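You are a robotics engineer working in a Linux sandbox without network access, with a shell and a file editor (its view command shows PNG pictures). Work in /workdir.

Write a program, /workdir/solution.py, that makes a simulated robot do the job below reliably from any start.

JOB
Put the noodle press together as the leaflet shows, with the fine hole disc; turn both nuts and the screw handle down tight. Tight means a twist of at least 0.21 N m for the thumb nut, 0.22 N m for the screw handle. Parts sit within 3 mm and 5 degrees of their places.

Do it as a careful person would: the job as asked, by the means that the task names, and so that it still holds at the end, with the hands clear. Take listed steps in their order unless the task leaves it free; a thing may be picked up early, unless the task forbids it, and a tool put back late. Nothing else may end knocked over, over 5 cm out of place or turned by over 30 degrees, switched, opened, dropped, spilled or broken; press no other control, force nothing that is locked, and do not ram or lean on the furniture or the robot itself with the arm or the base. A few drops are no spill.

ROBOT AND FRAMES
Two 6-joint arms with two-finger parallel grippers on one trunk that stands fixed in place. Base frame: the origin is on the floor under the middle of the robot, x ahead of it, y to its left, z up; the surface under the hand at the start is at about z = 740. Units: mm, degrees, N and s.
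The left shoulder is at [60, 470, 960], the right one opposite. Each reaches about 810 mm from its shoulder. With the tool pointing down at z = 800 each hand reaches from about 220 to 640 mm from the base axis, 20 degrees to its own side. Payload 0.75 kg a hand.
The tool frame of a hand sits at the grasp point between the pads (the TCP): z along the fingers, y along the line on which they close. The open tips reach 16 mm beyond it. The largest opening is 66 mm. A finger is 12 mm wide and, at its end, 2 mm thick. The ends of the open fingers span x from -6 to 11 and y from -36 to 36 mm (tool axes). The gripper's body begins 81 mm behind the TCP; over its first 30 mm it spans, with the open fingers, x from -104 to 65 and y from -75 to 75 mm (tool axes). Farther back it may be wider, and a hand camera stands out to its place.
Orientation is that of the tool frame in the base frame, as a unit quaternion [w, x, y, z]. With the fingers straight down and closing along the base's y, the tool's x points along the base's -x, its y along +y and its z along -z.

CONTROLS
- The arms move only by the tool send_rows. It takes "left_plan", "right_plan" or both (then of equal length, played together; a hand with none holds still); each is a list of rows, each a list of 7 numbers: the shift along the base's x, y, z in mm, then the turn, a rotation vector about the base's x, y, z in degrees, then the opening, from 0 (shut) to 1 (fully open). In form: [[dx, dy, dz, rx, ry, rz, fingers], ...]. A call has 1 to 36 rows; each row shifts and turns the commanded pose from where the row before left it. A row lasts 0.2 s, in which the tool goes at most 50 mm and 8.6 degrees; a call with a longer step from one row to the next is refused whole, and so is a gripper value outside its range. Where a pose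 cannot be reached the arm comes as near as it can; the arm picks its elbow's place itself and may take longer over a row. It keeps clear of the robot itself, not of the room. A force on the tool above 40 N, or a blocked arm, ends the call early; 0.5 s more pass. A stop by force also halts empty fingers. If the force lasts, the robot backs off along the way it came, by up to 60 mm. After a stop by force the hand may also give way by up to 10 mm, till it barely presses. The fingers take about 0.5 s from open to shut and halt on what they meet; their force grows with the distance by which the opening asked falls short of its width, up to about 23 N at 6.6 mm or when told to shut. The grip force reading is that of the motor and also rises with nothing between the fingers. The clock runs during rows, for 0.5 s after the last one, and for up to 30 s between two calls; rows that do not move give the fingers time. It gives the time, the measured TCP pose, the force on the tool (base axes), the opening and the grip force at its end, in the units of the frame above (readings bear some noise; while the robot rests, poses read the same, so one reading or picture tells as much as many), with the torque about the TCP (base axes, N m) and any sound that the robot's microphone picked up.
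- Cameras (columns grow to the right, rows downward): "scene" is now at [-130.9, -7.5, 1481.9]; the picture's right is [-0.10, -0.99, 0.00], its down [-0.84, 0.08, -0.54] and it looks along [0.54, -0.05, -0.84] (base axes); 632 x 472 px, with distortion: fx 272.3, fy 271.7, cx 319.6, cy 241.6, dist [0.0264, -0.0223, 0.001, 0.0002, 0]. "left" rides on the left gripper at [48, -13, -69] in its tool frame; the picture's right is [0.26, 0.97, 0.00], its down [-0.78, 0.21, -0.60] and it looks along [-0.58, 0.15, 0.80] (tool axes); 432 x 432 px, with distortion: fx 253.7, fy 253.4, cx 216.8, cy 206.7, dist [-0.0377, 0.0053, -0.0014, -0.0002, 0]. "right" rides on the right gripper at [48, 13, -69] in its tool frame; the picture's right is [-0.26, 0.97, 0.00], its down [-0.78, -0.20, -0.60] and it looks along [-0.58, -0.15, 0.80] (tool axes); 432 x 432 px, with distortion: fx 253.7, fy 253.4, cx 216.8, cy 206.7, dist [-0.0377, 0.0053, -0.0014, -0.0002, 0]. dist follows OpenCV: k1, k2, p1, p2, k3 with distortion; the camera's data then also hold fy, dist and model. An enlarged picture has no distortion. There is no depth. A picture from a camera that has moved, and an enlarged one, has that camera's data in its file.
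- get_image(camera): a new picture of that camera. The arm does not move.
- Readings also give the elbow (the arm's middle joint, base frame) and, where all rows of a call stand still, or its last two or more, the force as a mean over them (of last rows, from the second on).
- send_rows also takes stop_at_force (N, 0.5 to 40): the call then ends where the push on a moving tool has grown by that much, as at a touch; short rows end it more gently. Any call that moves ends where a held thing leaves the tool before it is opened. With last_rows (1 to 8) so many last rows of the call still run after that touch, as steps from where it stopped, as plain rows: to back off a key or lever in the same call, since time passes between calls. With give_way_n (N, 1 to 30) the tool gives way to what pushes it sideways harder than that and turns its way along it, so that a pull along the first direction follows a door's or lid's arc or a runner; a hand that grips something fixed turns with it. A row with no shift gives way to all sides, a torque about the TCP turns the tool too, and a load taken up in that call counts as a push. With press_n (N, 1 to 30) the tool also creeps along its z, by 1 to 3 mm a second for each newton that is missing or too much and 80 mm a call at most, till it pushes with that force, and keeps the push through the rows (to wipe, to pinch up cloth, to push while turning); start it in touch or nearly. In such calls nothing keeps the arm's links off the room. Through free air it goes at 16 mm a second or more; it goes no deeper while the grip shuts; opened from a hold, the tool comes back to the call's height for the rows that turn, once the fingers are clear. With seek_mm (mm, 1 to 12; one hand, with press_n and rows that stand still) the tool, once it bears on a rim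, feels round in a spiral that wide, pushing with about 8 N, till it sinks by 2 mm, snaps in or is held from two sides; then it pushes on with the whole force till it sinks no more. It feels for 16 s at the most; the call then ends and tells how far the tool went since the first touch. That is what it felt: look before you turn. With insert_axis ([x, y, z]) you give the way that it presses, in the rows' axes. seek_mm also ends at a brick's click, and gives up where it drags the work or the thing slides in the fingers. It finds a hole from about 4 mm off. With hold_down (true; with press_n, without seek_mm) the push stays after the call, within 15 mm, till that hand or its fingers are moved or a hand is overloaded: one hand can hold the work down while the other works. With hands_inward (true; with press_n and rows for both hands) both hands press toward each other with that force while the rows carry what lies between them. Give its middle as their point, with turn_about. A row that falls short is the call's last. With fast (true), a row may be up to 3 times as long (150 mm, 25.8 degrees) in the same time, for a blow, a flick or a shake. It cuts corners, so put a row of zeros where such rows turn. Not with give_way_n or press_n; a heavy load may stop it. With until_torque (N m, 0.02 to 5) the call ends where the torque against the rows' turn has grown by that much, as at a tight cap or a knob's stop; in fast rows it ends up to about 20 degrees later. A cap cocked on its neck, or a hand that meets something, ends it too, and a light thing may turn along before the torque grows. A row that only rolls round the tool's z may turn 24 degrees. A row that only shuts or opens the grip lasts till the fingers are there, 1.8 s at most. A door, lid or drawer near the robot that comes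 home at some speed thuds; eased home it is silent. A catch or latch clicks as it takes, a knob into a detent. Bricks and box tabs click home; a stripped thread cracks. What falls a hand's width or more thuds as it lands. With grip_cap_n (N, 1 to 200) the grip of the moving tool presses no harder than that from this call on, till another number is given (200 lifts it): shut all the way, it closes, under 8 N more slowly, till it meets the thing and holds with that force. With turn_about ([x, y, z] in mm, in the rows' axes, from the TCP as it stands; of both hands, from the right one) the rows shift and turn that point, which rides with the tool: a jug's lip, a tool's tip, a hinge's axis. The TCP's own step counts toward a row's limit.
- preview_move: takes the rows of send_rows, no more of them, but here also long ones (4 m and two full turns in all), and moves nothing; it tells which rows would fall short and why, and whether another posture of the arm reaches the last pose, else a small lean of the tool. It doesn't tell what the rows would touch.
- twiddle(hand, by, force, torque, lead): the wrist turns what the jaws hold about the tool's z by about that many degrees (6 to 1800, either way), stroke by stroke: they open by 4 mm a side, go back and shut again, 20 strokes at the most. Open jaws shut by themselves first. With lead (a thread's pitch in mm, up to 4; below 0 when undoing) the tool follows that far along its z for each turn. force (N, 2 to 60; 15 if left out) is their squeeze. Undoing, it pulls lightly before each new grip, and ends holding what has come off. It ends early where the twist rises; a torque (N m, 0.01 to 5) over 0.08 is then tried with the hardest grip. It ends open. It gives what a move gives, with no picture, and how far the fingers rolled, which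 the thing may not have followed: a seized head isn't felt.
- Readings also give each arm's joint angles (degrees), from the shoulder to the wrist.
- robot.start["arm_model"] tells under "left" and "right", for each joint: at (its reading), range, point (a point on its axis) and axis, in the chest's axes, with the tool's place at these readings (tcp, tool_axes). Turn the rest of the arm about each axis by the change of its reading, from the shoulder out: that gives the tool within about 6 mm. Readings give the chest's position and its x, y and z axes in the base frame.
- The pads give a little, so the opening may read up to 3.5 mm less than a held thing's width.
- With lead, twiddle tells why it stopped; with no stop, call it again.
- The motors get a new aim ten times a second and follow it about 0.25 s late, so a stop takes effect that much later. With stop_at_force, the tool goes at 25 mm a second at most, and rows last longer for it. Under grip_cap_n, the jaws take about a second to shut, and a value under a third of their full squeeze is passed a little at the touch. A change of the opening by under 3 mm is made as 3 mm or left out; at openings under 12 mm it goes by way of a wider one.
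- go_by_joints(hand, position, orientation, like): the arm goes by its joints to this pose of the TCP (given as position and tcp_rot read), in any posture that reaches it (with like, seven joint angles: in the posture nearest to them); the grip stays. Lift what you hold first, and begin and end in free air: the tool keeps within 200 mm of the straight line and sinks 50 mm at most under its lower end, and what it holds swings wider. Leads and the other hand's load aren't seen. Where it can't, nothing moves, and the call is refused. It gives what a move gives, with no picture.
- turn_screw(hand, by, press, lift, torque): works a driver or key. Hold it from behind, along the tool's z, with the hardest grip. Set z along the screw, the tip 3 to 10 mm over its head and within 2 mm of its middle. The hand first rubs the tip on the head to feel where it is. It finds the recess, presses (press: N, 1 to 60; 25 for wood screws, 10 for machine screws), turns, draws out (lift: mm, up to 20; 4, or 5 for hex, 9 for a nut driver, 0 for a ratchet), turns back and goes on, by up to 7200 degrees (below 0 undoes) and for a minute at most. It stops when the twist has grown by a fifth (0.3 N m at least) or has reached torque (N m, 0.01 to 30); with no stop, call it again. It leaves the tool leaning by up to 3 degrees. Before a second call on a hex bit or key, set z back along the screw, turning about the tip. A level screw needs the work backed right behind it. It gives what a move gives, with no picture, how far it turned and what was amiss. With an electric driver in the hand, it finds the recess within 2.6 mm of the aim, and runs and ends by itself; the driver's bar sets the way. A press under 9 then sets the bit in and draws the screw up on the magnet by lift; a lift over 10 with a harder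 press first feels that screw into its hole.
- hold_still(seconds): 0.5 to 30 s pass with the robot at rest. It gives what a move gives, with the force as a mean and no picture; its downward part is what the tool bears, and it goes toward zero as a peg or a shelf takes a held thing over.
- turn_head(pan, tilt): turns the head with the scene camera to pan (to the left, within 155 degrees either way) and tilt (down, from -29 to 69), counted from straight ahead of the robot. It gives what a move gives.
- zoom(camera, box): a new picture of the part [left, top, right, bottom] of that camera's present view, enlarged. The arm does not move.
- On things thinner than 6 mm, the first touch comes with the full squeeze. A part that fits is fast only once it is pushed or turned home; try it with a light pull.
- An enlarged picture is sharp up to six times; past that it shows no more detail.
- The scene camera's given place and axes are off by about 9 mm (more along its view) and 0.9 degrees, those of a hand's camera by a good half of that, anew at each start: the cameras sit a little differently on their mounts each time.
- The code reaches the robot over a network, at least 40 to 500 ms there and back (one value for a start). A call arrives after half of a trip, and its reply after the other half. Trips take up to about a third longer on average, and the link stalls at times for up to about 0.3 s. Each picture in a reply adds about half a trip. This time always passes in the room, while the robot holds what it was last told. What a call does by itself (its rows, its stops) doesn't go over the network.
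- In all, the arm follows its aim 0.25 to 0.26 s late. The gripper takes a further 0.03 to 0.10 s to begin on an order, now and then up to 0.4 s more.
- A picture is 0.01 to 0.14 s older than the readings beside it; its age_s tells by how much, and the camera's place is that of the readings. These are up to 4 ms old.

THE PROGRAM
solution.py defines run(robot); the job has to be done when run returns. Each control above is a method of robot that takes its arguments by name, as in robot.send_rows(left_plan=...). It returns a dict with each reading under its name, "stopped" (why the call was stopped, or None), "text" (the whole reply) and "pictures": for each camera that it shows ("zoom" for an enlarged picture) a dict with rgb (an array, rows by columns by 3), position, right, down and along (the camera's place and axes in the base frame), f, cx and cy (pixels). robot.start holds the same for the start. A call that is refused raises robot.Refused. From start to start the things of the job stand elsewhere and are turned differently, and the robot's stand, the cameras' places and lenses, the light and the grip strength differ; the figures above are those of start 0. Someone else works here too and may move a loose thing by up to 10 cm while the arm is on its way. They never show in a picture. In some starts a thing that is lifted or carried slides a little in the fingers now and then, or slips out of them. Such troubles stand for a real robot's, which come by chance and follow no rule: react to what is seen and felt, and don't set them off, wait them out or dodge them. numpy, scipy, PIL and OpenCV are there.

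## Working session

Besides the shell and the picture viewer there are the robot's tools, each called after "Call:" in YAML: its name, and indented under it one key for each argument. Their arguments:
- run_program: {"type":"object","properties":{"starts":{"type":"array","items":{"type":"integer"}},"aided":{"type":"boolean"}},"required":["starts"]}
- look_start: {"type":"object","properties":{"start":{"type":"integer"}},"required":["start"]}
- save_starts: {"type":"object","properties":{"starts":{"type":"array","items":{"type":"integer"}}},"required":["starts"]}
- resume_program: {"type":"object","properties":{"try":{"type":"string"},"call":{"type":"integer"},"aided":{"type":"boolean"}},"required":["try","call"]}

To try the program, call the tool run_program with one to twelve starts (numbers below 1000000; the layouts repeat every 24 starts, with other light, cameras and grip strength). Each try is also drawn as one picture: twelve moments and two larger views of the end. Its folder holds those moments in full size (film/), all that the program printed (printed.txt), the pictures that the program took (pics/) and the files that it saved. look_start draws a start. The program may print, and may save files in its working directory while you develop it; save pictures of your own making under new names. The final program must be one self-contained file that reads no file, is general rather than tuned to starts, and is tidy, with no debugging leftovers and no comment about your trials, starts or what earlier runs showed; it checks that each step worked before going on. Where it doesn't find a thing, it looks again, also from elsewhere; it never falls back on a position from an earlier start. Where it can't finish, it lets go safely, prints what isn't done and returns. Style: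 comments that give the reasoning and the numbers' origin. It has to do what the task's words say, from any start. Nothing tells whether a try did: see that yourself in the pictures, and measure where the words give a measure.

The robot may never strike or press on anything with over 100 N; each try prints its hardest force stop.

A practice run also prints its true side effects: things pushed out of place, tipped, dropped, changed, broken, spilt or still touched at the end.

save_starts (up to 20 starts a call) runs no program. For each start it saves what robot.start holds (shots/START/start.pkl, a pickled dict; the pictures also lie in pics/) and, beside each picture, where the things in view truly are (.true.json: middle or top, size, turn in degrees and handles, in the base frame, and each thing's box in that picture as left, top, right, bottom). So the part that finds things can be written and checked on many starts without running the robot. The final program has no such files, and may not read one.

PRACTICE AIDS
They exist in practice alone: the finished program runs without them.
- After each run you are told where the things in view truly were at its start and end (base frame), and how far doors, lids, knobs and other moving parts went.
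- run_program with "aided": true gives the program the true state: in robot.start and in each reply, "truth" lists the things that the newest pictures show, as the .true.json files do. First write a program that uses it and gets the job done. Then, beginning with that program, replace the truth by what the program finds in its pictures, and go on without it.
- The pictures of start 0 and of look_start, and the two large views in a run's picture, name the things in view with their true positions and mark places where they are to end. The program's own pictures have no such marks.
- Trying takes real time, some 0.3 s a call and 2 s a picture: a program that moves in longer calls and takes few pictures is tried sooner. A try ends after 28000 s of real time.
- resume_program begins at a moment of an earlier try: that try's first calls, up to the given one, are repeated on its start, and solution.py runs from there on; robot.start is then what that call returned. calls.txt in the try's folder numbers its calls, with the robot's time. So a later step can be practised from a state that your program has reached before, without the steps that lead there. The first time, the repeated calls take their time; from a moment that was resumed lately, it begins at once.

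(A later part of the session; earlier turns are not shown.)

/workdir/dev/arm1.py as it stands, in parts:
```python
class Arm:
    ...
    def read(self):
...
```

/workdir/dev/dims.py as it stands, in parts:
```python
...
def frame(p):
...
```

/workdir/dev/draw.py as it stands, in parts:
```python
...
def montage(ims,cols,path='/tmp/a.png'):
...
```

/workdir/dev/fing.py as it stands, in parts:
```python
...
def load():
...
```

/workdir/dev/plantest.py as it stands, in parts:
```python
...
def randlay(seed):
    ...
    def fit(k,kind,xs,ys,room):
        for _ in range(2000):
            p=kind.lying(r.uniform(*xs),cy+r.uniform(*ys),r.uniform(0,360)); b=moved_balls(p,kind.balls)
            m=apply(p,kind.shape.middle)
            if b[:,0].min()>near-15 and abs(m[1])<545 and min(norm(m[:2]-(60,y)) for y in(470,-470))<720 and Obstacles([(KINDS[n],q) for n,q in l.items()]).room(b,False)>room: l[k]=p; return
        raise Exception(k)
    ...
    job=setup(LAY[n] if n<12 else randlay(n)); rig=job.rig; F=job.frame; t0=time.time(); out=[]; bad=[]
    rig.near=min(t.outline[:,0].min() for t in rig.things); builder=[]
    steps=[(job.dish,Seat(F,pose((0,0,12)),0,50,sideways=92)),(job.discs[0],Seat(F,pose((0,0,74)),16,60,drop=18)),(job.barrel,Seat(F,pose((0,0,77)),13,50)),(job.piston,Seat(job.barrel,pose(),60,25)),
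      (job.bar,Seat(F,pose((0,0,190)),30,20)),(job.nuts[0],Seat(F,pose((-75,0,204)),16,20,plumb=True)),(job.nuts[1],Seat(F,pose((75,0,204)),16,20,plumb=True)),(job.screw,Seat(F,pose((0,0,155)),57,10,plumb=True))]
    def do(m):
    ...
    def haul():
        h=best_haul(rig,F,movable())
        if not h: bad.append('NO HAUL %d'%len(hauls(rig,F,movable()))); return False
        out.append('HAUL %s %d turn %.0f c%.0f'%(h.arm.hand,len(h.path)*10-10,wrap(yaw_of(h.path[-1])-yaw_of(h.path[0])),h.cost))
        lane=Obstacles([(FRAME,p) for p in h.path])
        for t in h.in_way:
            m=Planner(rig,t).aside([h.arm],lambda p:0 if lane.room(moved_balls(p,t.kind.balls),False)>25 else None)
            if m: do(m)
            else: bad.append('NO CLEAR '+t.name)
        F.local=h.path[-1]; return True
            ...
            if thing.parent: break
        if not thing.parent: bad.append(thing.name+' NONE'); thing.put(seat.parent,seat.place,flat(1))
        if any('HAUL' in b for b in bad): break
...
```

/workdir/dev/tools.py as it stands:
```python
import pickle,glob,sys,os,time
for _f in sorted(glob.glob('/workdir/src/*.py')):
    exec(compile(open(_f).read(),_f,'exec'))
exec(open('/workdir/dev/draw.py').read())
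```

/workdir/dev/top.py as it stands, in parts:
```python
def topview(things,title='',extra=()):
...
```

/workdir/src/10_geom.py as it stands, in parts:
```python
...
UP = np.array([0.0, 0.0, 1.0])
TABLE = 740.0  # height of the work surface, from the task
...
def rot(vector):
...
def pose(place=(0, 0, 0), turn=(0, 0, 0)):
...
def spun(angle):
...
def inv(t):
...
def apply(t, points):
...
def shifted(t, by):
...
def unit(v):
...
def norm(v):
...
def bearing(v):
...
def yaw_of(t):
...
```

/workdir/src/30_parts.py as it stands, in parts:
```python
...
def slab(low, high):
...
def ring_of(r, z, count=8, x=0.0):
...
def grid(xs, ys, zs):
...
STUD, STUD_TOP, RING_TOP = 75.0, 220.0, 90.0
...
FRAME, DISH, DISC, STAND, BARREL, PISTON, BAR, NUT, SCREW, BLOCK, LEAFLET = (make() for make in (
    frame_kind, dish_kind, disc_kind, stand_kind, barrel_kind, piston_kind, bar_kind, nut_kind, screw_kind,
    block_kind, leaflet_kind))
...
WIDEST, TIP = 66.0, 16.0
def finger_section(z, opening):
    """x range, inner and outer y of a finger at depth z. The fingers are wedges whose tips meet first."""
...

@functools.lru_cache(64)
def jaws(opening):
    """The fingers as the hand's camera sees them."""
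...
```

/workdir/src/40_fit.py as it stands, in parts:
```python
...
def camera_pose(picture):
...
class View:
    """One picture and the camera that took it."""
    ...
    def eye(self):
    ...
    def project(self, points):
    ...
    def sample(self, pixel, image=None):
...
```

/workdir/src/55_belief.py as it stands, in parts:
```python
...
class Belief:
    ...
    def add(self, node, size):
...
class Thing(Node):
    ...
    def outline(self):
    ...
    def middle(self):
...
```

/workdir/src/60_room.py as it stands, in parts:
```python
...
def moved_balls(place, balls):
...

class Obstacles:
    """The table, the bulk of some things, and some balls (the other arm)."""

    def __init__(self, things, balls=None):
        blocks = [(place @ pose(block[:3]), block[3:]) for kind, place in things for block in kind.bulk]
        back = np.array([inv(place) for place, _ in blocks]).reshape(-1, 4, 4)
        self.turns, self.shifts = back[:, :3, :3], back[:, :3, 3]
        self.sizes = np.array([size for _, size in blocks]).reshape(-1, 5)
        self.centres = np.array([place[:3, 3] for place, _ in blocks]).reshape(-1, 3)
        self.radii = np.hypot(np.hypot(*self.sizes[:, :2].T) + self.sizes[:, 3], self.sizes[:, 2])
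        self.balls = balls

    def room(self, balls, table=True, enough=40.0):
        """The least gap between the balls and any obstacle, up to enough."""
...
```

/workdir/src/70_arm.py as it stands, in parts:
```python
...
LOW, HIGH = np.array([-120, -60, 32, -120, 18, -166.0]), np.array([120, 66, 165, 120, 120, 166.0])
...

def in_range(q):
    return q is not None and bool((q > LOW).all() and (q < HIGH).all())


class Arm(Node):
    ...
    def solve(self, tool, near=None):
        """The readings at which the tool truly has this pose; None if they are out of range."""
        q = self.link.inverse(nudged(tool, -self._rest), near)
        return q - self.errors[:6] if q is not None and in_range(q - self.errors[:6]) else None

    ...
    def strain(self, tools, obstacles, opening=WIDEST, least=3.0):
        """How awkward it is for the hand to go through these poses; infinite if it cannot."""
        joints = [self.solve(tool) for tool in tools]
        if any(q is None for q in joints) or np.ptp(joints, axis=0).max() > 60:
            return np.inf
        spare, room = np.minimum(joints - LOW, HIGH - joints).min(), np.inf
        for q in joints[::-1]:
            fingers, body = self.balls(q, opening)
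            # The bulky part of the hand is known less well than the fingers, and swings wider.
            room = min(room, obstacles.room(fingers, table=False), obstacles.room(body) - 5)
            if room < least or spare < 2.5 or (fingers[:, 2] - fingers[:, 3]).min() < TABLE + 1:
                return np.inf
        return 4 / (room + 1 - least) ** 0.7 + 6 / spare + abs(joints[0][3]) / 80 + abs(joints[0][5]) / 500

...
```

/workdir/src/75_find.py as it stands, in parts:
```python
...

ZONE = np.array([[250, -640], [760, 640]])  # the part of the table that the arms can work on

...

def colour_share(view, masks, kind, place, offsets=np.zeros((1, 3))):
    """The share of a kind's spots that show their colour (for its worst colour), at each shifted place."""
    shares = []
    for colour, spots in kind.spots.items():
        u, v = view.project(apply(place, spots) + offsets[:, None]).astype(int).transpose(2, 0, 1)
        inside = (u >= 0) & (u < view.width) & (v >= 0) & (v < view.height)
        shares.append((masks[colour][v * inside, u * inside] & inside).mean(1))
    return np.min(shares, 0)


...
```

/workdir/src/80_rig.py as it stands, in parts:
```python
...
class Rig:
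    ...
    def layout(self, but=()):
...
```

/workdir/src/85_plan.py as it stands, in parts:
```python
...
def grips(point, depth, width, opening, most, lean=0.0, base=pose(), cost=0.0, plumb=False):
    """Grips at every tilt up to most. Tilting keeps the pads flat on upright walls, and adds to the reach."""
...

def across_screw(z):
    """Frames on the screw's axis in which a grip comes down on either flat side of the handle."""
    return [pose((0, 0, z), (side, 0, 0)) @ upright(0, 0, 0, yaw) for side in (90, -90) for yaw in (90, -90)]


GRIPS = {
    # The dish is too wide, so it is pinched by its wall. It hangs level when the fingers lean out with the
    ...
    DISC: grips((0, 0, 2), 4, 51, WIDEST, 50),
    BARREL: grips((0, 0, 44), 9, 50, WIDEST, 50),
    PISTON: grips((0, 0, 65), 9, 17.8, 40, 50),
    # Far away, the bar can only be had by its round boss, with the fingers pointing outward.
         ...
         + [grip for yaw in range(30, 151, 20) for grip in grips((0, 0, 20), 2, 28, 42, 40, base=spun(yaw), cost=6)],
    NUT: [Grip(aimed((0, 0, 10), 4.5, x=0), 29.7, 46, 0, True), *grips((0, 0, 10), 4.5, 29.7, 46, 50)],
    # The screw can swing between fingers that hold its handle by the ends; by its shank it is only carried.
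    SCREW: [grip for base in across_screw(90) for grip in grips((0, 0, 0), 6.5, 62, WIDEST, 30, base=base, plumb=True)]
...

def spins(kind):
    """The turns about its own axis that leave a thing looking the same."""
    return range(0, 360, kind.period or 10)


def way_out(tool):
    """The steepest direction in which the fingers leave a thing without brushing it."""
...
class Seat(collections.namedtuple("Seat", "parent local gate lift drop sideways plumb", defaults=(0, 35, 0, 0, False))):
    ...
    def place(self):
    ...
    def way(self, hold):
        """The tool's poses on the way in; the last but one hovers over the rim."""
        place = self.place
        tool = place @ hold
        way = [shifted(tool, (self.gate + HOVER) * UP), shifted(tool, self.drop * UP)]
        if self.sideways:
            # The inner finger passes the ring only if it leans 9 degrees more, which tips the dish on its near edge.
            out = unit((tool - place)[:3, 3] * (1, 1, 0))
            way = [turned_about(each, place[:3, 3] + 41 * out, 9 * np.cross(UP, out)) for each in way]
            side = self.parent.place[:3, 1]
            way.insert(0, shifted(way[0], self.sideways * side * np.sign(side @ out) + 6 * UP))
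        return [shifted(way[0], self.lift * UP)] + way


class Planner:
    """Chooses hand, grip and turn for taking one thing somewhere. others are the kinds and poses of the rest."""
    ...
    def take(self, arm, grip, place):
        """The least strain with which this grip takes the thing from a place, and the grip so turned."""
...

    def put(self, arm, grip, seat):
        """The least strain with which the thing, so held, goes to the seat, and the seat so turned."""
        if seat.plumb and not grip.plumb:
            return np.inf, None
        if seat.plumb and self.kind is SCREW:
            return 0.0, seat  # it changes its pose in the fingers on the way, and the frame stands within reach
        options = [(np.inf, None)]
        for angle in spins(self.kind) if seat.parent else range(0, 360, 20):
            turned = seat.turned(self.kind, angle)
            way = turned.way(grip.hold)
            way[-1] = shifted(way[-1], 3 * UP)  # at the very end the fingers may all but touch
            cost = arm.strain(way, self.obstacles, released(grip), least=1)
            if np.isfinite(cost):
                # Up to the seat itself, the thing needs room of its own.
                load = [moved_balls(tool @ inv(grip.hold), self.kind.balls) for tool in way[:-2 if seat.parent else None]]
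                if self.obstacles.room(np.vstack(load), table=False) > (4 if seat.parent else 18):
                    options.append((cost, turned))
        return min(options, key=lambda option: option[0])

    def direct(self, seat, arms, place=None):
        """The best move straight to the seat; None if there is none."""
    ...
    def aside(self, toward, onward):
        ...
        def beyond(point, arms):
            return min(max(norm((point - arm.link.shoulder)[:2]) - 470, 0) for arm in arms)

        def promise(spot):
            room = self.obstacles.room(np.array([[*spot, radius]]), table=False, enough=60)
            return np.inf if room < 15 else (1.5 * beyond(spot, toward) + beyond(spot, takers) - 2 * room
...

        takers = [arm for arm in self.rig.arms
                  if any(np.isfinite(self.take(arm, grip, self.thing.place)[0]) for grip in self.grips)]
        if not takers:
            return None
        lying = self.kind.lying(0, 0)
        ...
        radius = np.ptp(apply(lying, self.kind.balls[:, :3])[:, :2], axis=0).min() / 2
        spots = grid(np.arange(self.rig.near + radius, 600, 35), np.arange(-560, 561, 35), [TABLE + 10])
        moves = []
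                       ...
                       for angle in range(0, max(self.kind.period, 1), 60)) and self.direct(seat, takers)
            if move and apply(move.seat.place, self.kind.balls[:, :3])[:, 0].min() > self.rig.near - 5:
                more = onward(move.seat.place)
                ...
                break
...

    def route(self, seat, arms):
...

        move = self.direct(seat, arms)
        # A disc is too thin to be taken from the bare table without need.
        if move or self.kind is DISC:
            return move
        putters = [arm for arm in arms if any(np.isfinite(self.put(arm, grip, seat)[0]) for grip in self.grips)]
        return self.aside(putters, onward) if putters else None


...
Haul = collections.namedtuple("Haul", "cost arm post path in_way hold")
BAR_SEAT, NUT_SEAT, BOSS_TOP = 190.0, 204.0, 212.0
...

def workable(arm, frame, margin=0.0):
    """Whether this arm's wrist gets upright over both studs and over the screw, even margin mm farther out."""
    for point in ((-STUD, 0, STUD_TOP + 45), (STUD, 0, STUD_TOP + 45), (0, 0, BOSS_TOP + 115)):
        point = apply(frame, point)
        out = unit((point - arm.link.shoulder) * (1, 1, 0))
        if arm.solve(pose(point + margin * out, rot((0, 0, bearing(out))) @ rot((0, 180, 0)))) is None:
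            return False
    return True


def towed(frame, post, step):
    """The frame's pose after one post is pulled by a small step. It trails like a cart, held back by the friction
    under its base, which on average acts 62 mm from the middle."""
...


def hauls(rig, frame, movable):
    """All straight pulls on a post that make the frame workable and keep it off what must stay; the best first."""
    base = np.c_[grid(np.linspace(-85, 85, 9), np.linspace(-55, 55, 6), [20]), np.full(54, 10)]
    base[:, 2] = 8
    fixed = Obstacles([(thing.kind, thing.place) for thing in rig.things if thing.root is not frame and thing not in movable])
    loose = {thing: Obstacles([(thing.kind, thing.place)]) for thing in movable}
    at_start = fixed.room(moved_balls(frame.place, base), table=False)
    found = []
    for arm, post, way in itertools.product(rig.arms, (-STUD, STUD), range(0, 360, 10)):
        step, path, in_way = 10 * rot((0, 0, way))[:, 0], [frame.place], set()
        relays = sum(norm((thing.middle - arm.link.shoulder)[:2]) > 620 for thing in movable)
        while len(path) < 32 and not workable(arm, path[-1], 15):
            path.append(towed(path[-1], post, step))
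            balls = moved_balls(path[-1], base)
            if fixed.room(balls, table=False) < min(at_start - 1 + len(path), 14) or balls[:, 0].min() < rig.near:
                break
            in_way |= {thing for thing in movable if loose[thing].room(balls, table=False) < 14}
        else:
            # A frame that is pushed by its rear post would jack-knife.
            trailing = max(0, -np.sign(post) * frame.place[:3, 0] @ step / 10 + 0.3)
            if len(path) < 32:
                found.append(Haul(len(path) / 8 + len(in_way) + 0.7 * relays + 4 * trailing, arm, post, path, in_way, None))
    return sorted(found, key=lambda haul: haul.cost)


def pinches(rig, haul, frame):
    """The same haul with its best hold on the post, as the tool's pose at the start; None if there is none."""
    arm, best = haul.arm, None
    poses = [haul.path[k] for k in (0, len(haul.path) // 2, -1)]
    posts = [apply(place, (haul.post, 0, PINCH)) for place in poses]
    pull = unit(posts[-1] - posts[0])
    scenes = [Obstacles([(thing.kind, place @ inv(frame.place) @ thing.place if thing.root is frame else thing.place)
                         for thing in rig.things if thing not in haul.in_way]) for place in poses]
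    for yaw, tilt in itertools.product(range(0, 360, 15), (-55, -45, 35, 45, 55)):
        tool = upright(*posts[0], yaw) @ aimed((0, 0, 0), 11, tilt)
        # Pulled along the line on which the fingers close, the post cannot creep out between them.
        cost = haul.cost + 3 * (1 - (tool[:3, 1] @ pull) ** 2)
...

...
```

View /workdir/runs/022_start0/film.png

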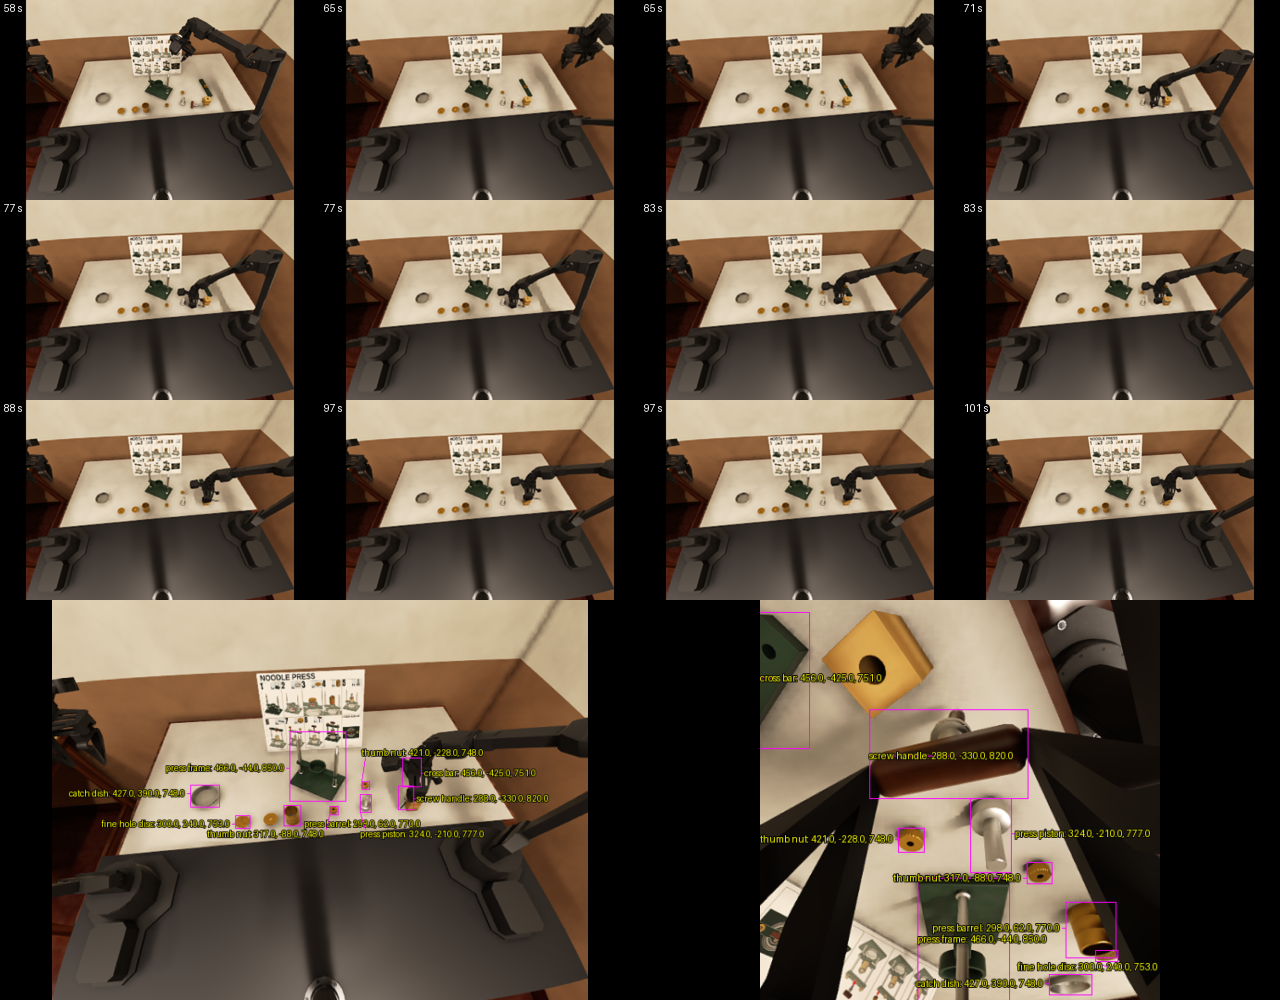

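```bash
cd /workdir && cat > /tmp/d.py <<'EOF'
exec(open('/workdir/dev/tools.py').read())
import json
from PIL import Image
for st in (0,2):
    j=json.load(open(glob.glob(f'/workdir/shots/{st}/pics/*scene.json')[0])); print({k:j[k] for k in j if k in('position',)})
S=pickle.load(open('/workdir/shots/0/start.pkl','rb')); p=S['pictures']['scene']
class C: place=camera_pose(p); arm=None
v=View(p,C)
def ray(u,w): return C.place[:3,:3]@np.array([(u-v.cx)/v.f,(w-v.cy)/v.f,1])
for name,px in dict(lbase=(85,342),rbase=(533,287)).items():
    r=ray(*px); t=(np.sign(r[1])*470-v.eye[1])/r[1]; print(name,v.eye+t*r)
for z in(740,800,830):
    for px in((130,288),(320,272),(480,258)):
        r=ray(*px); print(z,v.eye+r*(z-v.eye[2])/r[2])
print(S['arm_model']['left']['point'][:2])
ims=[np.array(Image.open(glob.glob(f'/workdir/shots/{st}/pics/*scene.png')[0]).convert('RGB'))[200:400] for st in(0,2,5,9)]
montage([(255*(i/255.)**.6).astype(np.uint8) for i in ims],2)
EOF
python3 /tmp/d.py
```

```text
{'position': [-130.9, -7.5, 1481.9]}
{'position': [-116.4, 8.9, 1501.0]}
lbase [ 48.4  470.   886.25]
rbase [  48.98 -470.    955.87]
740 [236.9 511.5 740. ]
740 [233.15 -45.15 740.  ]
740 [ 231.59 -545.92  740.  ]
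800 [207.16 469.52 800.  ]
800 [203.71 -42.11 800.  ]
800 [ 202.27 -502.38  800.  ]
830 [192.28 448.54 830.  ]
830 [188.99 -40.59 830.  ]
830 [ 187.62 -480.61  830.  ]
[[60.0, 470.0, -48.1], [60.0, 470.0, 0.0]]
```

View /tmp/a.png

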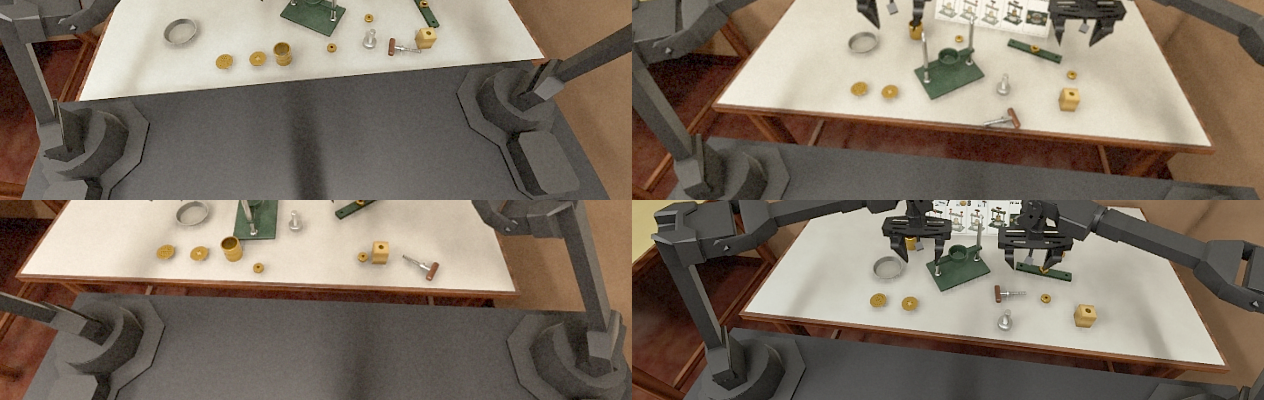

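```bash
cd /workdir
python3 - <<'EOF'
s=open('/workdir/src/60_room.py').read()
s=s.replace('''class Obstacles:
    """The table, the bulk of some things, and some balls (the other arm)."""

    def __init__(self, things, balls=None):
        blocks = [(place @ pose(block[:3]), block[3:]) for kind, place in things for block in kind.bulk]
''','''PLATFORM = slab((-300, -700, 780), (195, 700, 838))  # what the arms are bolted to


class Obstacles:
    """The table, the robot's platform, the bulk of some things, and some balls (the other arm)."""

    def __init__(self, things, balls=None):
        blocks = [(place @ pose(block[:3]), block[3:]) for kind, place in things for block in kind.bulk]
        blocks.append((pose(PLATFORM[:3]), PLATFORM[3:]))
''')
open('/workdir/src/60_room.py','w').write(s)
s=open('/workdir/src/75_find.py').read()
s=s.replace("[[250, -640], [760, 640]]","[[220, -640], [760, 640]]")
s=s.replace('''def colour_share(''','''def near_edge(view):
    """The x at which the white top begins."""
    xs = np.arange(ZONE[0, 0], 450, 3.0)
    blue = view.sample(view.project(grid(xs, np.arange(-450, 451, 30), [TABLE])).reshape(len(xs), -1, 2))[..., 2]
    level = np.quantile(blue, 0.6, axis=1)
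    return xs[np.argmax(level > 0.85 * level.max())]


def colour_share(''')
open('/workdir/src/75_find.py','w').write(s)
s=open('/workdir/src/85_plan.py').read()
s=s.replace("np.arange(self.rig.near + radius, 600, 35)","np.arange(self.rig.near + 30 + radius, 600, 35)").replace("min() > self.rig.near - 5:","min() > self.rig.near + 20:")
s=s.replace("balls[:, 0].min() < rig.near:","balls[:, 0].min() < rig.near - 10:")
open('/workdir/src/85_plan.py','w').write(s)
s=open('/workdir/dev/plantest.py').read()
s=s.replace("rig.near=min(t.outline[:,0].min() for t in rig.things)","rig.near=job.discs[1].place[0,3]-70").replace("b[:,0].min()>near-15","b[:,0].min()>near-(15 if k!='screw' else 50)")
open('/workdir/dev/plantest.py','w').write(s)
EOF
(Q=1 python3 dev/plantest.py 0 1 2 3 4 5 $(seq 100 125) > /tmp/p1 2>&1 & Q=1 python3 dev/plantest.py 6 7 8 9 10 11 $(seq 126 150) > /tmp/p2 2>&1; wait; cat /tmp/p1 /tmp/p2 | cut -c1-260)
```

```text
2 3s ['NO HAUL 0', 'bar NONE'] dish l3; disc l4; barrel l5; piston l6
113 4s ['barrel NONE'] dish l3; disc l3; HAUL right 280 turn 79 c15; piston>470,-455 r1; screw>324,-535 r2; nut>499,-560 r1; piston r2; bar r1; nut r2; nut r2; screw r1
115 7s ['disc NONE'] dish l4; HAUL right 180 turn -27 c7; barrel>284,35 l3; barrel r2; piston r3; bar r1; nut r2; nut>519,-385 r4; nut r2; screw r1
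116 3s ['NO HAUL 0', 'bar NONE'] dish l5; disc l4; barrel l2; piston r9
119 2s ['screw NONE'] dish l3; disc l3; barrel l2; piston l6; bar l3; nut l2; nut>324,70 r4; nut l2
123 6s ['screw NONE'] dish>414,105 l7; dish r5; disc l6; barrel r5; piston r3; HAUL right 60 turn -6 c4; bar r1; nut r2; nut>449,-245 r3; nut r2
124 3s ['nut NONE'] dish l4; disc l4; barrel l2; piston r8; HAUL right 250 turn -25 c10; screw>398,-428 r1; bar r1; nut r3; screw r1
131 8s ['nut NONE'] barrel>368,560 l1; dish l4; disc l3; barrel l2; piston l3; bar>359,0 r3; bar l2; nut>464,420 l10; nut l2; screw>344,72 r4; screw l1
132 6s ['disc NONE'] dish l4; HAUL right 290 turn -69 c11; barrel>334,-105 r1; nut>499,-420 r1; barrel r1; piston r3; bar r8; nut r2; nut r2; screw r1
133 6s ['nut NONE'] dish>464,0 l5; dish r3; disc r6; barrel r2; piston r2; bar r2; nut r2; screw r1
135 4s ['screw NONE'] dish l3; disc l3; barrel l2; piston l3; bar>394,35 r10; bar l2; nut>324,0 r3; nut l2; nut l2
139 9s ['screw NONE'] dish l3; disc l3; barrel l2; piston>330,35 r4; piston l3; bar>394,0 r7; bar l2; nut>429,315 l4; nut l2; nut>429,315 l8; nut l2
```

```bash
cd /workdir && python3 - <<'EOF'
s=open('/workdir/dev/plantest.py').read()
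s=s.replace("if not thing.parent: bad.append(thing.name+' NONE');","if not thing.parent: bad.append(thing.name+' NONE'); cv2.imwrite('/tmp/f_%d.png'%n,topview(rig.layout(),'%d %s'%(n,bad),[[(rig.near,-650),(rig.near,650)],ring_of(60,0,5)[:,:2]+thing.middle[:2]])[...,::-1]);")
open('/workdir/dev/plantest.py','w').write(s)
EOF
cat > dev/fails.py <<'EOF'
exec(open('/workdir/dev/tools.py').read())
montage([cv2.imread(f)[...,::-1] for f in sorted(glob.glob('/tmp/f_*.png'))],3)
EOF
rm -f /tmp/f_*.png; (Q=1 python3 dev/plantest.py 2 113 115 116 119 123 > /tmp/p1 2>&1 & Q=1 python3 dev/plantest.py 124 131 132 133 135 139 > /tmp/p2 2>&1; wait); python3 dev/fails.py
```

```text
(no output)
```

View /tmp/a.png

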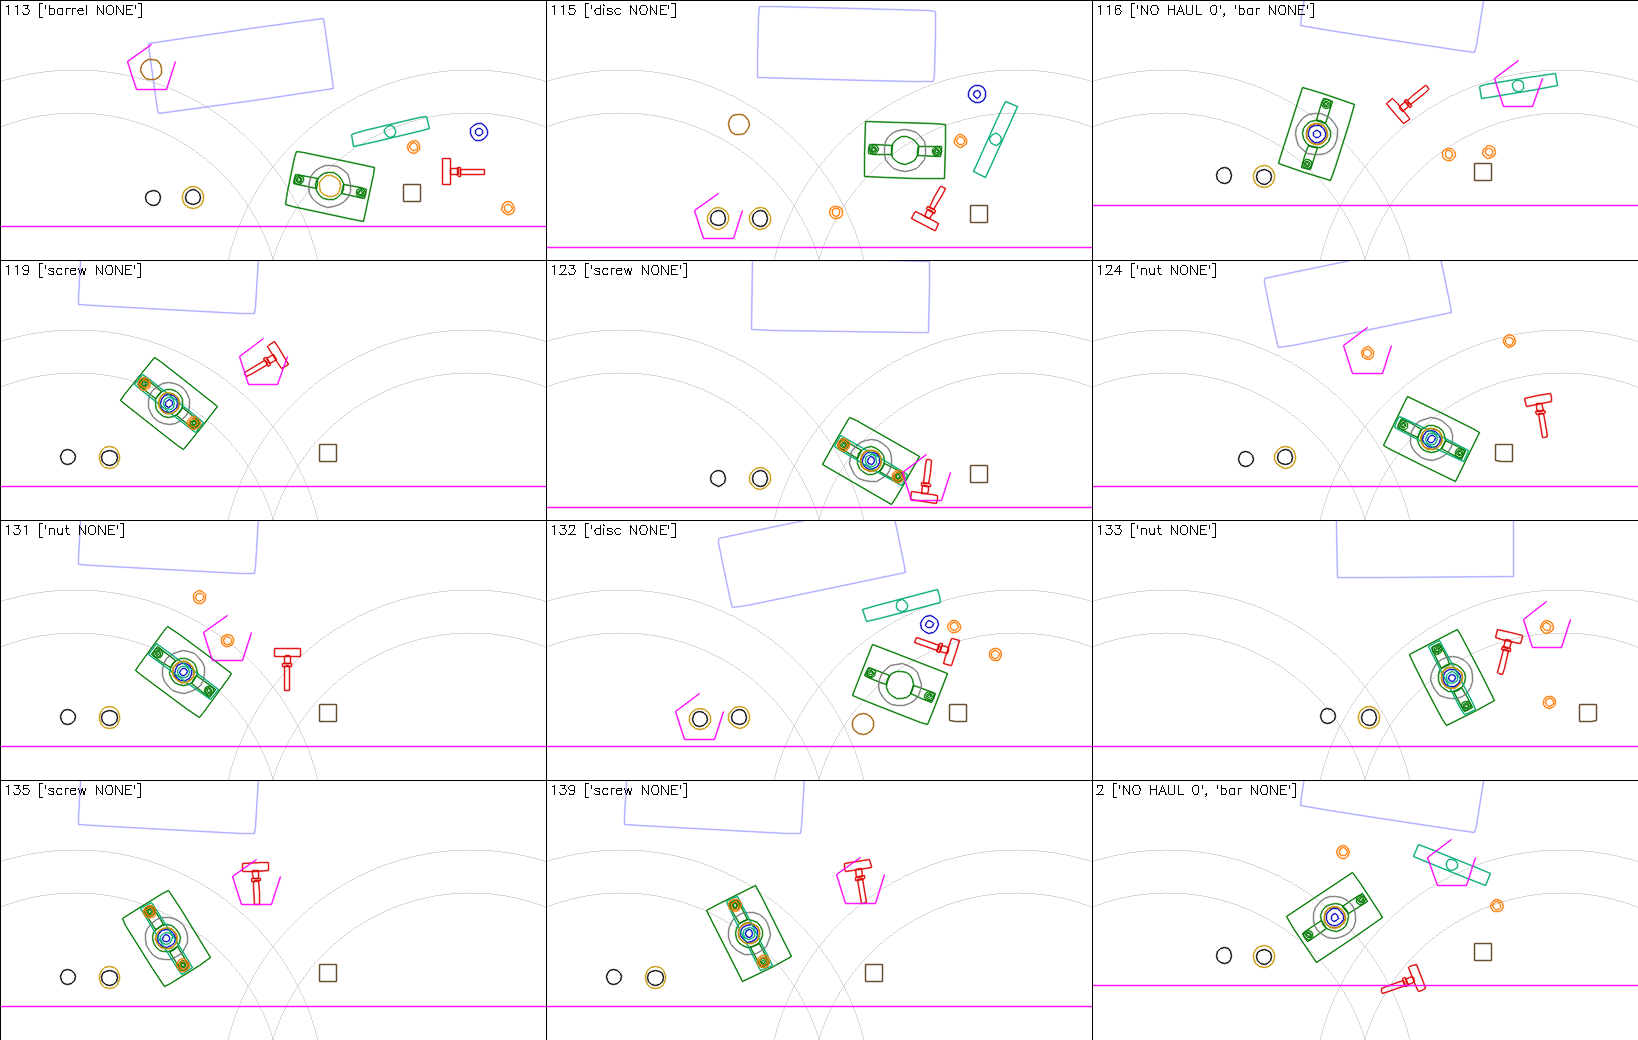

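```bash
cd /workdir && python3 - <<'EOF'
s=open('/workdir/src/85_plan.py').read()
a=s.index("def across_screw"); b=s.index("GRIPS = {")
s=s[:a]+'''def on_screw(x, z, yaw):
    """Frames at a point of the lying screw, in which a grip comes down on either flat side of the handle."""
    return [pose((x, 0, z), (side, 0, 0)) @ spun(yaw + turn) for side in (90, -90) for turn in (0, 180)]


'''+s[b:]
a=s.index("    # The screw can swing"); b=s.index("def spins")
s=s[:a]+'''    # The screw can swing between fingers that hold its handle by the ends. By its shank, or by one half of
    # the handle, it is only carried.
    SCREW: [grip for base in on_screw(0, 90, 90) for grip in grips((0, 0, 0), 6.5, 62, WIDEST, 30, base=base, plumb=True)]
           + [grip for base in on_screw(0, 44, 90) for grip in grips((0, 0, 0), 7, 12, 30, 60, base=base)]
           + [grip for base in on_screw(-21, 90, 0) + on_screw(21, 90, 0)
              for grip in grips((0, 0, 0), 5.5, 18, 34, 60, base=base, cost=3)],
}


'''+s[b:]
s=s.replace("*grips((0, 0, 10), 4.5, 29.7, 46, 50)]","*grips((0, 0, 10), 4.5, 29.7, 46, 60)]").replace("9, 50, WIDEST, 50)","9, 50, WIDEST, 60)").replace("9, 17.8, 40, 50)","9, 17.8, 40, 60)")
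s=s.replace("""            way[-1] = shifted(way[-1], 3 * UP)  # at the very end the fingers may all but touch
""","""            way[-1] = shifted(way[-1], (3 if seat.parent else 7) * UP)  # at the very end the fingers may touch
""")
s=s.replace('''                tool = place @ hold
                if tool[2, 2] < -0.5:
                    way = [shifted(tool, by * way_out(tool)) for by in (60, 25, 0)]
                    options.append((arm.strain(way, self.obstacles, grip.opening), grip._replace(hold=hold)))
''','''                tool = place @ hold
                # The tips stay off the table, at the cost of a shallower grip. Only for a disc they go right down.
                sunk = max(0, TABLE + (0 if self.kind is DISC else 1.5) - lowest_tip(tool, grip.opening))
                if tool[2, 2] < -0.45 and sunk < (8 if self.kind is DISC else 3):
                    tool = shifted(tool, sunk * UP)
                    way = [shifted(tool, by * way_out(tool)) for by in (60, 25, 0)]
                    options.append((arm.strain(way, self.obstacles, grip.opening) + sunk / 2,
                                    grip._replace(hold=inv(place) @ tool)))
''')
s=s.replace('''        move = self.direct(seat, arms)
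        # A disc is too thin to be taken from the bare table without need.
        if move or self.kind is DISC:
            return move
''','''        move = self.direct(seat, arms)
        if move:
            return move
''')
s=s.replace('''        takers = [arm for arm in self.rig.arms
                  if any(np.isfinite(self.take(arm, grip, self.thing.place)[0]) for grip in self.grips)]
''','''        takers = self.takers()
''')
s=s.replace('''    def put(self, arm, grip, seat):''','''    def takers(self):
        return [arm for arm in self.rig.arms
                if any(np.isfinite(self.take(arm, grip, self.thing.place)[0]) for grip in self.grips)]

    def put(self, arm, grip, seat):''')
a=s.index("def workable("); b=s.index("def towed(")
s=s[:a]+'''def workable(arm, frame, margin=0.0):
    """Whether this arm's wrist gets upright over both studs and over the screw, even margin mm farther out."""
    for point in ((0, 0, BOSS_TOP + 115), (-STUD, 0, STUD_TOP + 42), (STUD, 0, STUD_TOP + 42)):
        point = apply(frame, point)
        out = unit((point - arm.link.shoulder) * (1, 1, 0))
        q = arm.solve(pose(point + margin * out, rot((0, 0, bearing(out))) @ rot((0, 180, 0))))
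        if q is None or spare(q) < 3:
            return False
    return True


'''+s[b:]
a=s.index("def hauls("); b=s.index("def pinches(")
s=s[:a]+'''def hauls(rig, frame, movable):
    """All pulls on a post, straight or curved, that make the frame workable and keep it off what must stay."""
    base = np.c_[grid(np.linspace(-85, 85, 9), np.linspace(-55, 55, 6), [8]), np.full(54, 10)]
    fixed = Obstacles(rig.layout(but=[thing for thing in rig.things if thing.root is frame or thing in movable]))
    loose = {thing: Obstacles([(thing.kind, thing.place)]) for thing in movable}
    at_start = fixed.room(moved_balls(frame.place, base), table=False)
    found = []
    for arm, post, aside, bend in itertools.product(rig.arms, (-STUD, STUD), range(-80, 81, 10), (0, -2, 2, -4, 4)):
        way = bearing(arm.link.shoulder - apply(frame.place, (post, 0, 0))) + aside
        path, overhang = [frame.place], 0
        while len(path) < 42 and not workable(arm, path[-1], 12):
            path.append(towed(path[-1], post, 10 * rot((0, 0, way + bend * len(path)))[:, 0]))
            balls = moved_balls(path[-1], base)
            overhang = max(overhang, rig.near - balls[:, 0].min())  # a corner may stand out over the table's edge
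            if fixed.room(balls, table=False) < min(at_start - 1 + len(path), 14) or overhang > 35:
                break
        else:
            if len(path) < 42:
                lane = np.vstack([moved_balls(place, base) for place in path[::-3]])
                in_way = {thing for thing in movable if loose[thing].room(lane, table=False) < 15}
                relays = sum(norm((thing.middle - arm.link.shoulder)[:2]) > 620 for thing in movable)
                # A frame that is pushed by its rear post would jack-knife.
                pushed = max(0, 0.3 - np.sign(post) * np.cos(np.radians(way - yaw_of(frame.place))))
                cost = len(path) / 8 + len(in_way) + 0.7 * relays + 4 * pushed + overhang / 15 + abs(bend) / 6
                found.append(Haul(cost, arm, post, path, in_way, None))
    return sorted(found, key=lambda haul: haul.cost)


def layout_after(rig, frame, place, but=()):
    """The kinds and poses of the things, with the frame and what it bears moved to a place."""
    move = place @ inv(frame.place)
    return [(thing.kind, move @ thing.place if thing.root is frame else thing.place)
            for thing in rig.things if thing not in but]


'''+s[b:]
s=s.replace('''    scenes = [Obstacles([(thing.kind, place @ inv(frame.place) @ thing.place if thing.root is frame else thing.place)
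                         for thing in rig.things if thing not in haul.in_way]) for place in poses]
''','''    scenes = [Obstacles(layout_after(rig, frame, place, haul.in_way)) for place in poses]
''')
s=s.replace('''            best = haul
    return best
''','''            best = haul
    for thing in movable if best else ():
        # What the frame would shut in has to go first as well.
        if not Planner(rig, thing, layout_after(rig, frame, best.path[-1], [thing, *best.in_way])).takers():
            best.in_way.add(thing)
    return best
''')
open('/workdir/src/85_plan.py','w').write(s)

s=open('/workdir/src/70_arm.py').read()
s=s.replace('''def in_range(q):
    return q is not None and bool((q > LOW).all() and (q < HIGH).all())
''','''def spare(q):
    """How far the joints are from the ends of their ranges."""
    return np.minimum(q - LOW, HIGH - q).min()
''')
s=s.replace("in_range(q - self.errors[:6])","spare(q - self.errors[:6]) > 0")
s=s.replace("spare, room = np.minimum(joints - LOW, HIGH - joints).min(), np.inf","play, room = spare(np.array(joints)), np.inf")
s=s.replace("if room < least or spare < 2.5 or (fingers[:, 2] - fingers[:, 3]).min() < TABLE + 1:","if room < least or play < 2.5:").replace("6 / spare +","6 / play +")
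open('/workdir/src/70_arm.py','w').write(s)
s=open('/workdir/src/30_parts.py').read()
s=s.replace('''@functools.lru_cache(64)
def jaws(''','''def lowest_tip(tool, opening):
    low, high, _, outer = finger_section(TIP, opening)
    return apply(tool, grid((low, high), (-outer, outer), [TIP]))[:, 2].min()


@functools.lru_cache(64)
def jaws(''')
open('/workdir/src/30_parts.py','w').write(s)
s=open('/workdir/dev/plantest.py').read()
s=s.replace("16,20,plumb","16,12,plumb").replace("False)>25 else","False)>60 else")
s=s.replace("and Obstacles(","and (inv(l['leaflet'])@[*m,1])[2]>40 and Obstacles(")
open('/workdir/dev/plantest.py','w').write(s)
EOF
rm -f /tmp/f_*.png; (Q=1 python3 dev/plantest.py 0 1 2 3 4 5 $(seq 100 125) > /tmp/p1 2>&1 & Q=1 python3 dev/plantest.py 6 7 8 9 10 11 $(seq 126 150) > /tmp/p2 2>&1; wait; cat /tmp/p1 /tmp/p2 | cut -c1-260); python3 dev/fails.py
```

```text
0 9s ['NO CLEAR nut', 'nut NONE'] dish l4; disc l6; barrel r2; piston r4; HAUL right 140 turn -15 c6; bar r1; nut r2; screw r1
2 4s ['NO CLEAR screw', 'NO CLEAR nut', 'nut NONE'] dish l3; disc l4; barrel l5; piston l6; HAUL right 330 turn -30 c16; bar r3; nut r2; screw>412,-428 r12; screw r1
100 7s ['NO CLEAR screw', 'NO CLEAR nut', 'nut NONE', 'screw NONE'] dish l3; disc l6; barrel l5; piston r4; HAUL right 190 turn 52 c11; bar r2; nut>464,-350 r5; nut r2
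101 5s ['NO CLEAR screw', 'screw NONE'] dish l6; disc l5; barrel l5; piston r4; HAUL right 140 turn 11 c7; bar r2; nut r2; nut r2
104 7s ['NO CLEAR screw', 'screw NONE'] dish l3; disc l7; barrel l5; piston r4; HAUL right 160 turn 2 c6; bar r1; nut r3; nut r2
105 6s ['NO CLEAR screw', 'NO CLEAR nut', 'nut NONE', 'screw NONE'] dish l3; disc l8; barrel l6; piston r3; HAUL right 170 turn -38 c9; bar r5; nut r3
107 9s ['NO CLEAR nut', 'NO CLEAR nut', 'nut NONE', 'nut NONE'] dish l5; disc l4; barrel r6; piston r4; HAUL right 200 turn 10 c9; bar r2; screw r1
114 4s ['NO CLEAR screw', 'NO CLEAR nut', 'screw NONE'] dish l3; disc l5; barrel l3; piston r5; HAUL right 300 turn -108 c12; bar r1; nut r2; nut r3
115 45s ['NO CLEAR screw'] dish l4; disc>284,35 l6; disc r4; barrel>284,35 l4; barrel r3; piston r4; HAUL right 180 turn -48 c7; bar r1; nut r2; nut r2; screw>399,-457 r6; screw r1
116 3s ['NO HAUL 4', 'bar NONE'] dish l5; disc l4; barrel l2; piston r9
117 6s ['NO CLEAR screw', 'screw NONE'] dish l5; disc l6; barrel l4; piston r3; HAUL right 150 turn -10 c6; bar r3; nut r2; nut>499,-315 r3; nut r2
118 11s ['NO CLEAR bar'] dish>308,-105 l5; dish r3; disc r8; barrel r2; piston r3; HAUL right 100 turn 4 c7; bar r2; nut r2; nut r2; screw r2
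120 6s ['NO CLEAR nut', 'NO CLEAR bar', 'nut NONE'] dish l3; disc l5; barrel l5; piston r5; HAUL right 220 turn 57 c11; bar r2; nut>464,-385 r4; nut r2; screw r1
121 30s ['NO CLEAR screw'] dish>359,-175 l8; dish r4; disc l6; barrel l5; piston r3; HAUL right 150 turn 38 c10; bar r1; nut r2; nut r2; screw r1
122 9s ['NO CLEAR nut', 'NO CLEAR bar', 'bar NONE', 'nut NONE'] barrel>439,-420 r1; dish l3; disc l6; barrel r4; piston r5; HAUL right 220 turn -38 c9; nut r2; screw r1
124 6s ['NO CLEAR screw', 'screw NONE'] dish l3; disc l4; barrel l2; piston r7; HAUL right 250 turn -28 c9; bar r1; nut r3; nut>464,-315 r5; nut r2
6 15s ['NO CLEAR nut', 'nut NONE'] dish>464,70 l5; dish r3; disc r6; barrel r5; piston r3; HAUL right 50 turn 6 c5; bar r1; nut>499,-385 r4; nut r2; screw r1
8 7s ['NO CLEAR nut', 'nut NONE'] dish l3; disc l5; barrel l3; piston r8; HAUL right 210 turn -24 c7; bar r1; nut r2; screw r1
10 5s ['NO CLEAR screw'] dish l3; disc l8; barrel l5; piston r7; HAUL right 170 turn 0 c7; bar r1; nut r2; nut r3; screw>528,-358 r10; screw r1
126 7s ['NO CLEAR screw', 'NO CLEAR nut', 'nut NONE'] dish l8; disc l7; barrel l6; piston r4; HAUL right 160 turn -43 c7; bar r1; nut r3; screw>480,-301 r5; screw r1
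127 14s ['NO CLEAR nut', 'nut NONE'] dish>429,-70 l5; dish r3; disc r6; barrel r5; piston r3; HAUL right 50 turn -2 c5; bar r1; nut r2; screw r1
128 5s ['NO CLEAR bar'] dish l3; disc l5; barrel l4; piston r4; HAUL right 300 turn -122 c9; bar r2; nut r2; nut r2; screw r1
129 13s ['nut NONE'] dish>464,70 l6; dish r4; disc r7; barrel r2; piston r3; HAUL right 90 turn -40 c7; bar r2; nut r2; screw r1
131 8s ['nut NONE'] barrel>368,560 l1; dish l4; disc l3; barrel l2; piston l3; bar>359,0 r3; bar l2; nut>464,420 l10; nut l2; screw>324,-10 r3; screw l1
135 5s ['screw NONE'] dish l3; disc l3; barrel l2; piston l3; bar>394,35 r10; bar l2; nut>324,0 r3; nut l2; nut l2
140 6s ['NO CLEAR screw', 'screw NONE'] dish l4; disc l6; barrel r5; piston r4; HAUL right 170 turn -34 c7; bar r1; nut r2; nut r2
141 13s ['NO CLEAR screw'] dish>343,-105 l5; dish r3; disc r7; barrel r6; piston r3; HAUL right 130 turn -47 c7; bar r2; nut r2; nut r2; screw r1
144 4s ['NO CLEAR screw'] dish l3; disc l6; barrel l5; piston r5; HAUL right 210 turn -34 c8; bar r3; nut r2; nut r2; screw>528,-341 r2; screw r1
145 12s ['NO CLEAR nut', 'nut NONE'] dish>359,-140 l5; dish r3; disc r7; barrel r5; piston r3; HAUL right 100 turn -32 c5; bar r2; nut r2; screw r1
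146 6s ['NO CLEAR nut', 'NO CLEAR nut', 'nut NONE', 'nut NONE'] dish l4; disc l5; barrel l2; piston r4; HAUL right 190 turn -51 c8; bar r4; screw r2
148 7s ['NO CLEAR nut', 'nut NONE'] dish l4; disc l4; barrel l2; piston r8; HAUL right 190 turn -0 c8; bar r1; nut>464,-245 r3; nut r2; screw r1
```

```bash
cd /workdir && cat >> src/85_plan.py <<'EOF'


def out_of_way(rig, frame, haul, thing):
    """A move that takes a part off the frame's path, to where the hauling arm gets at it afterwards."""
    def onward(place):
        if lane.room(moved_balls(place, thing.kind.balls), table=False) > 25:
            for grip in later.grips:
                cost = later.take(haul.arm, grip, place)[0] + grip.cost
                if np.isfinite(cost):
                    return cost
        return None

    lane = Obstacles([(FRAME, place) for place in haul.path[::-2]])
    later = Planner(rig, thing, layout_after(rig, frame, haul.path[-1], [thing]))
    return Planner(rig, thing).aside([haul.arm], onward)
EOF
python3 - <<'EOF'
s=open('/workdir/dev/plantest.py').read()
a=s.index("            m=Planner(rig,t).aside"); b=s.index("            if m: do(m)\n            else: bad")
s=s[:a]+"            m=out_of_way(rig,F,h,t)\n"+s[b:]
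open('/workdir/dev/plantest.py','w').write(s)
EOF
rm -f /tmp/f_*.png; (Q=1 python3 dev/plantest.py 0 1 2 3 4 5 $(seq 100 125) > /tmp/p1 2>&1 & Q=1 python3 dev/plantest.py 6 7 8 9 10 11 $(seq 126 150) > /tmp/p2 2>&1; wait; cat /tmp/p1 /tmp/p2 | cut -c1-260); python3 dev/fails.py
```

```text
2 4s ['NO CLEAR nut', 'nut NONE'] dish l3; disc l4; barrel l5; piston l6; HAUL right 330 turn -30 c16; screw>377,-428 r2; bar r3; nut r2; screw r1
116 3s ['NO HAUL 4', 'bar NONE'] dish l5; disc l4; barrel l2; piston r9
129 11s ['nut NONE'] dish>464,70 l6; dish r4; disc r7; barrel r2; piston r3; HAUL right 90 turn -40 c7; bar r2; nut r2; screw r1
131 7s ['nut NONE'] barrel>368,560 l1; dish l4; disc l3; barrel l2; piston l3; bar>359,0 r3; bar l2; nut>464,420 l10; nut l2; screw>324,-10 r3; screw l1
135 4s ['screw NONE'] dish l3; disc l3; barrel l2; piston l3; bar>394,35 r10; bar l2; nut>324,0 r3; nut l2; nut l2
```

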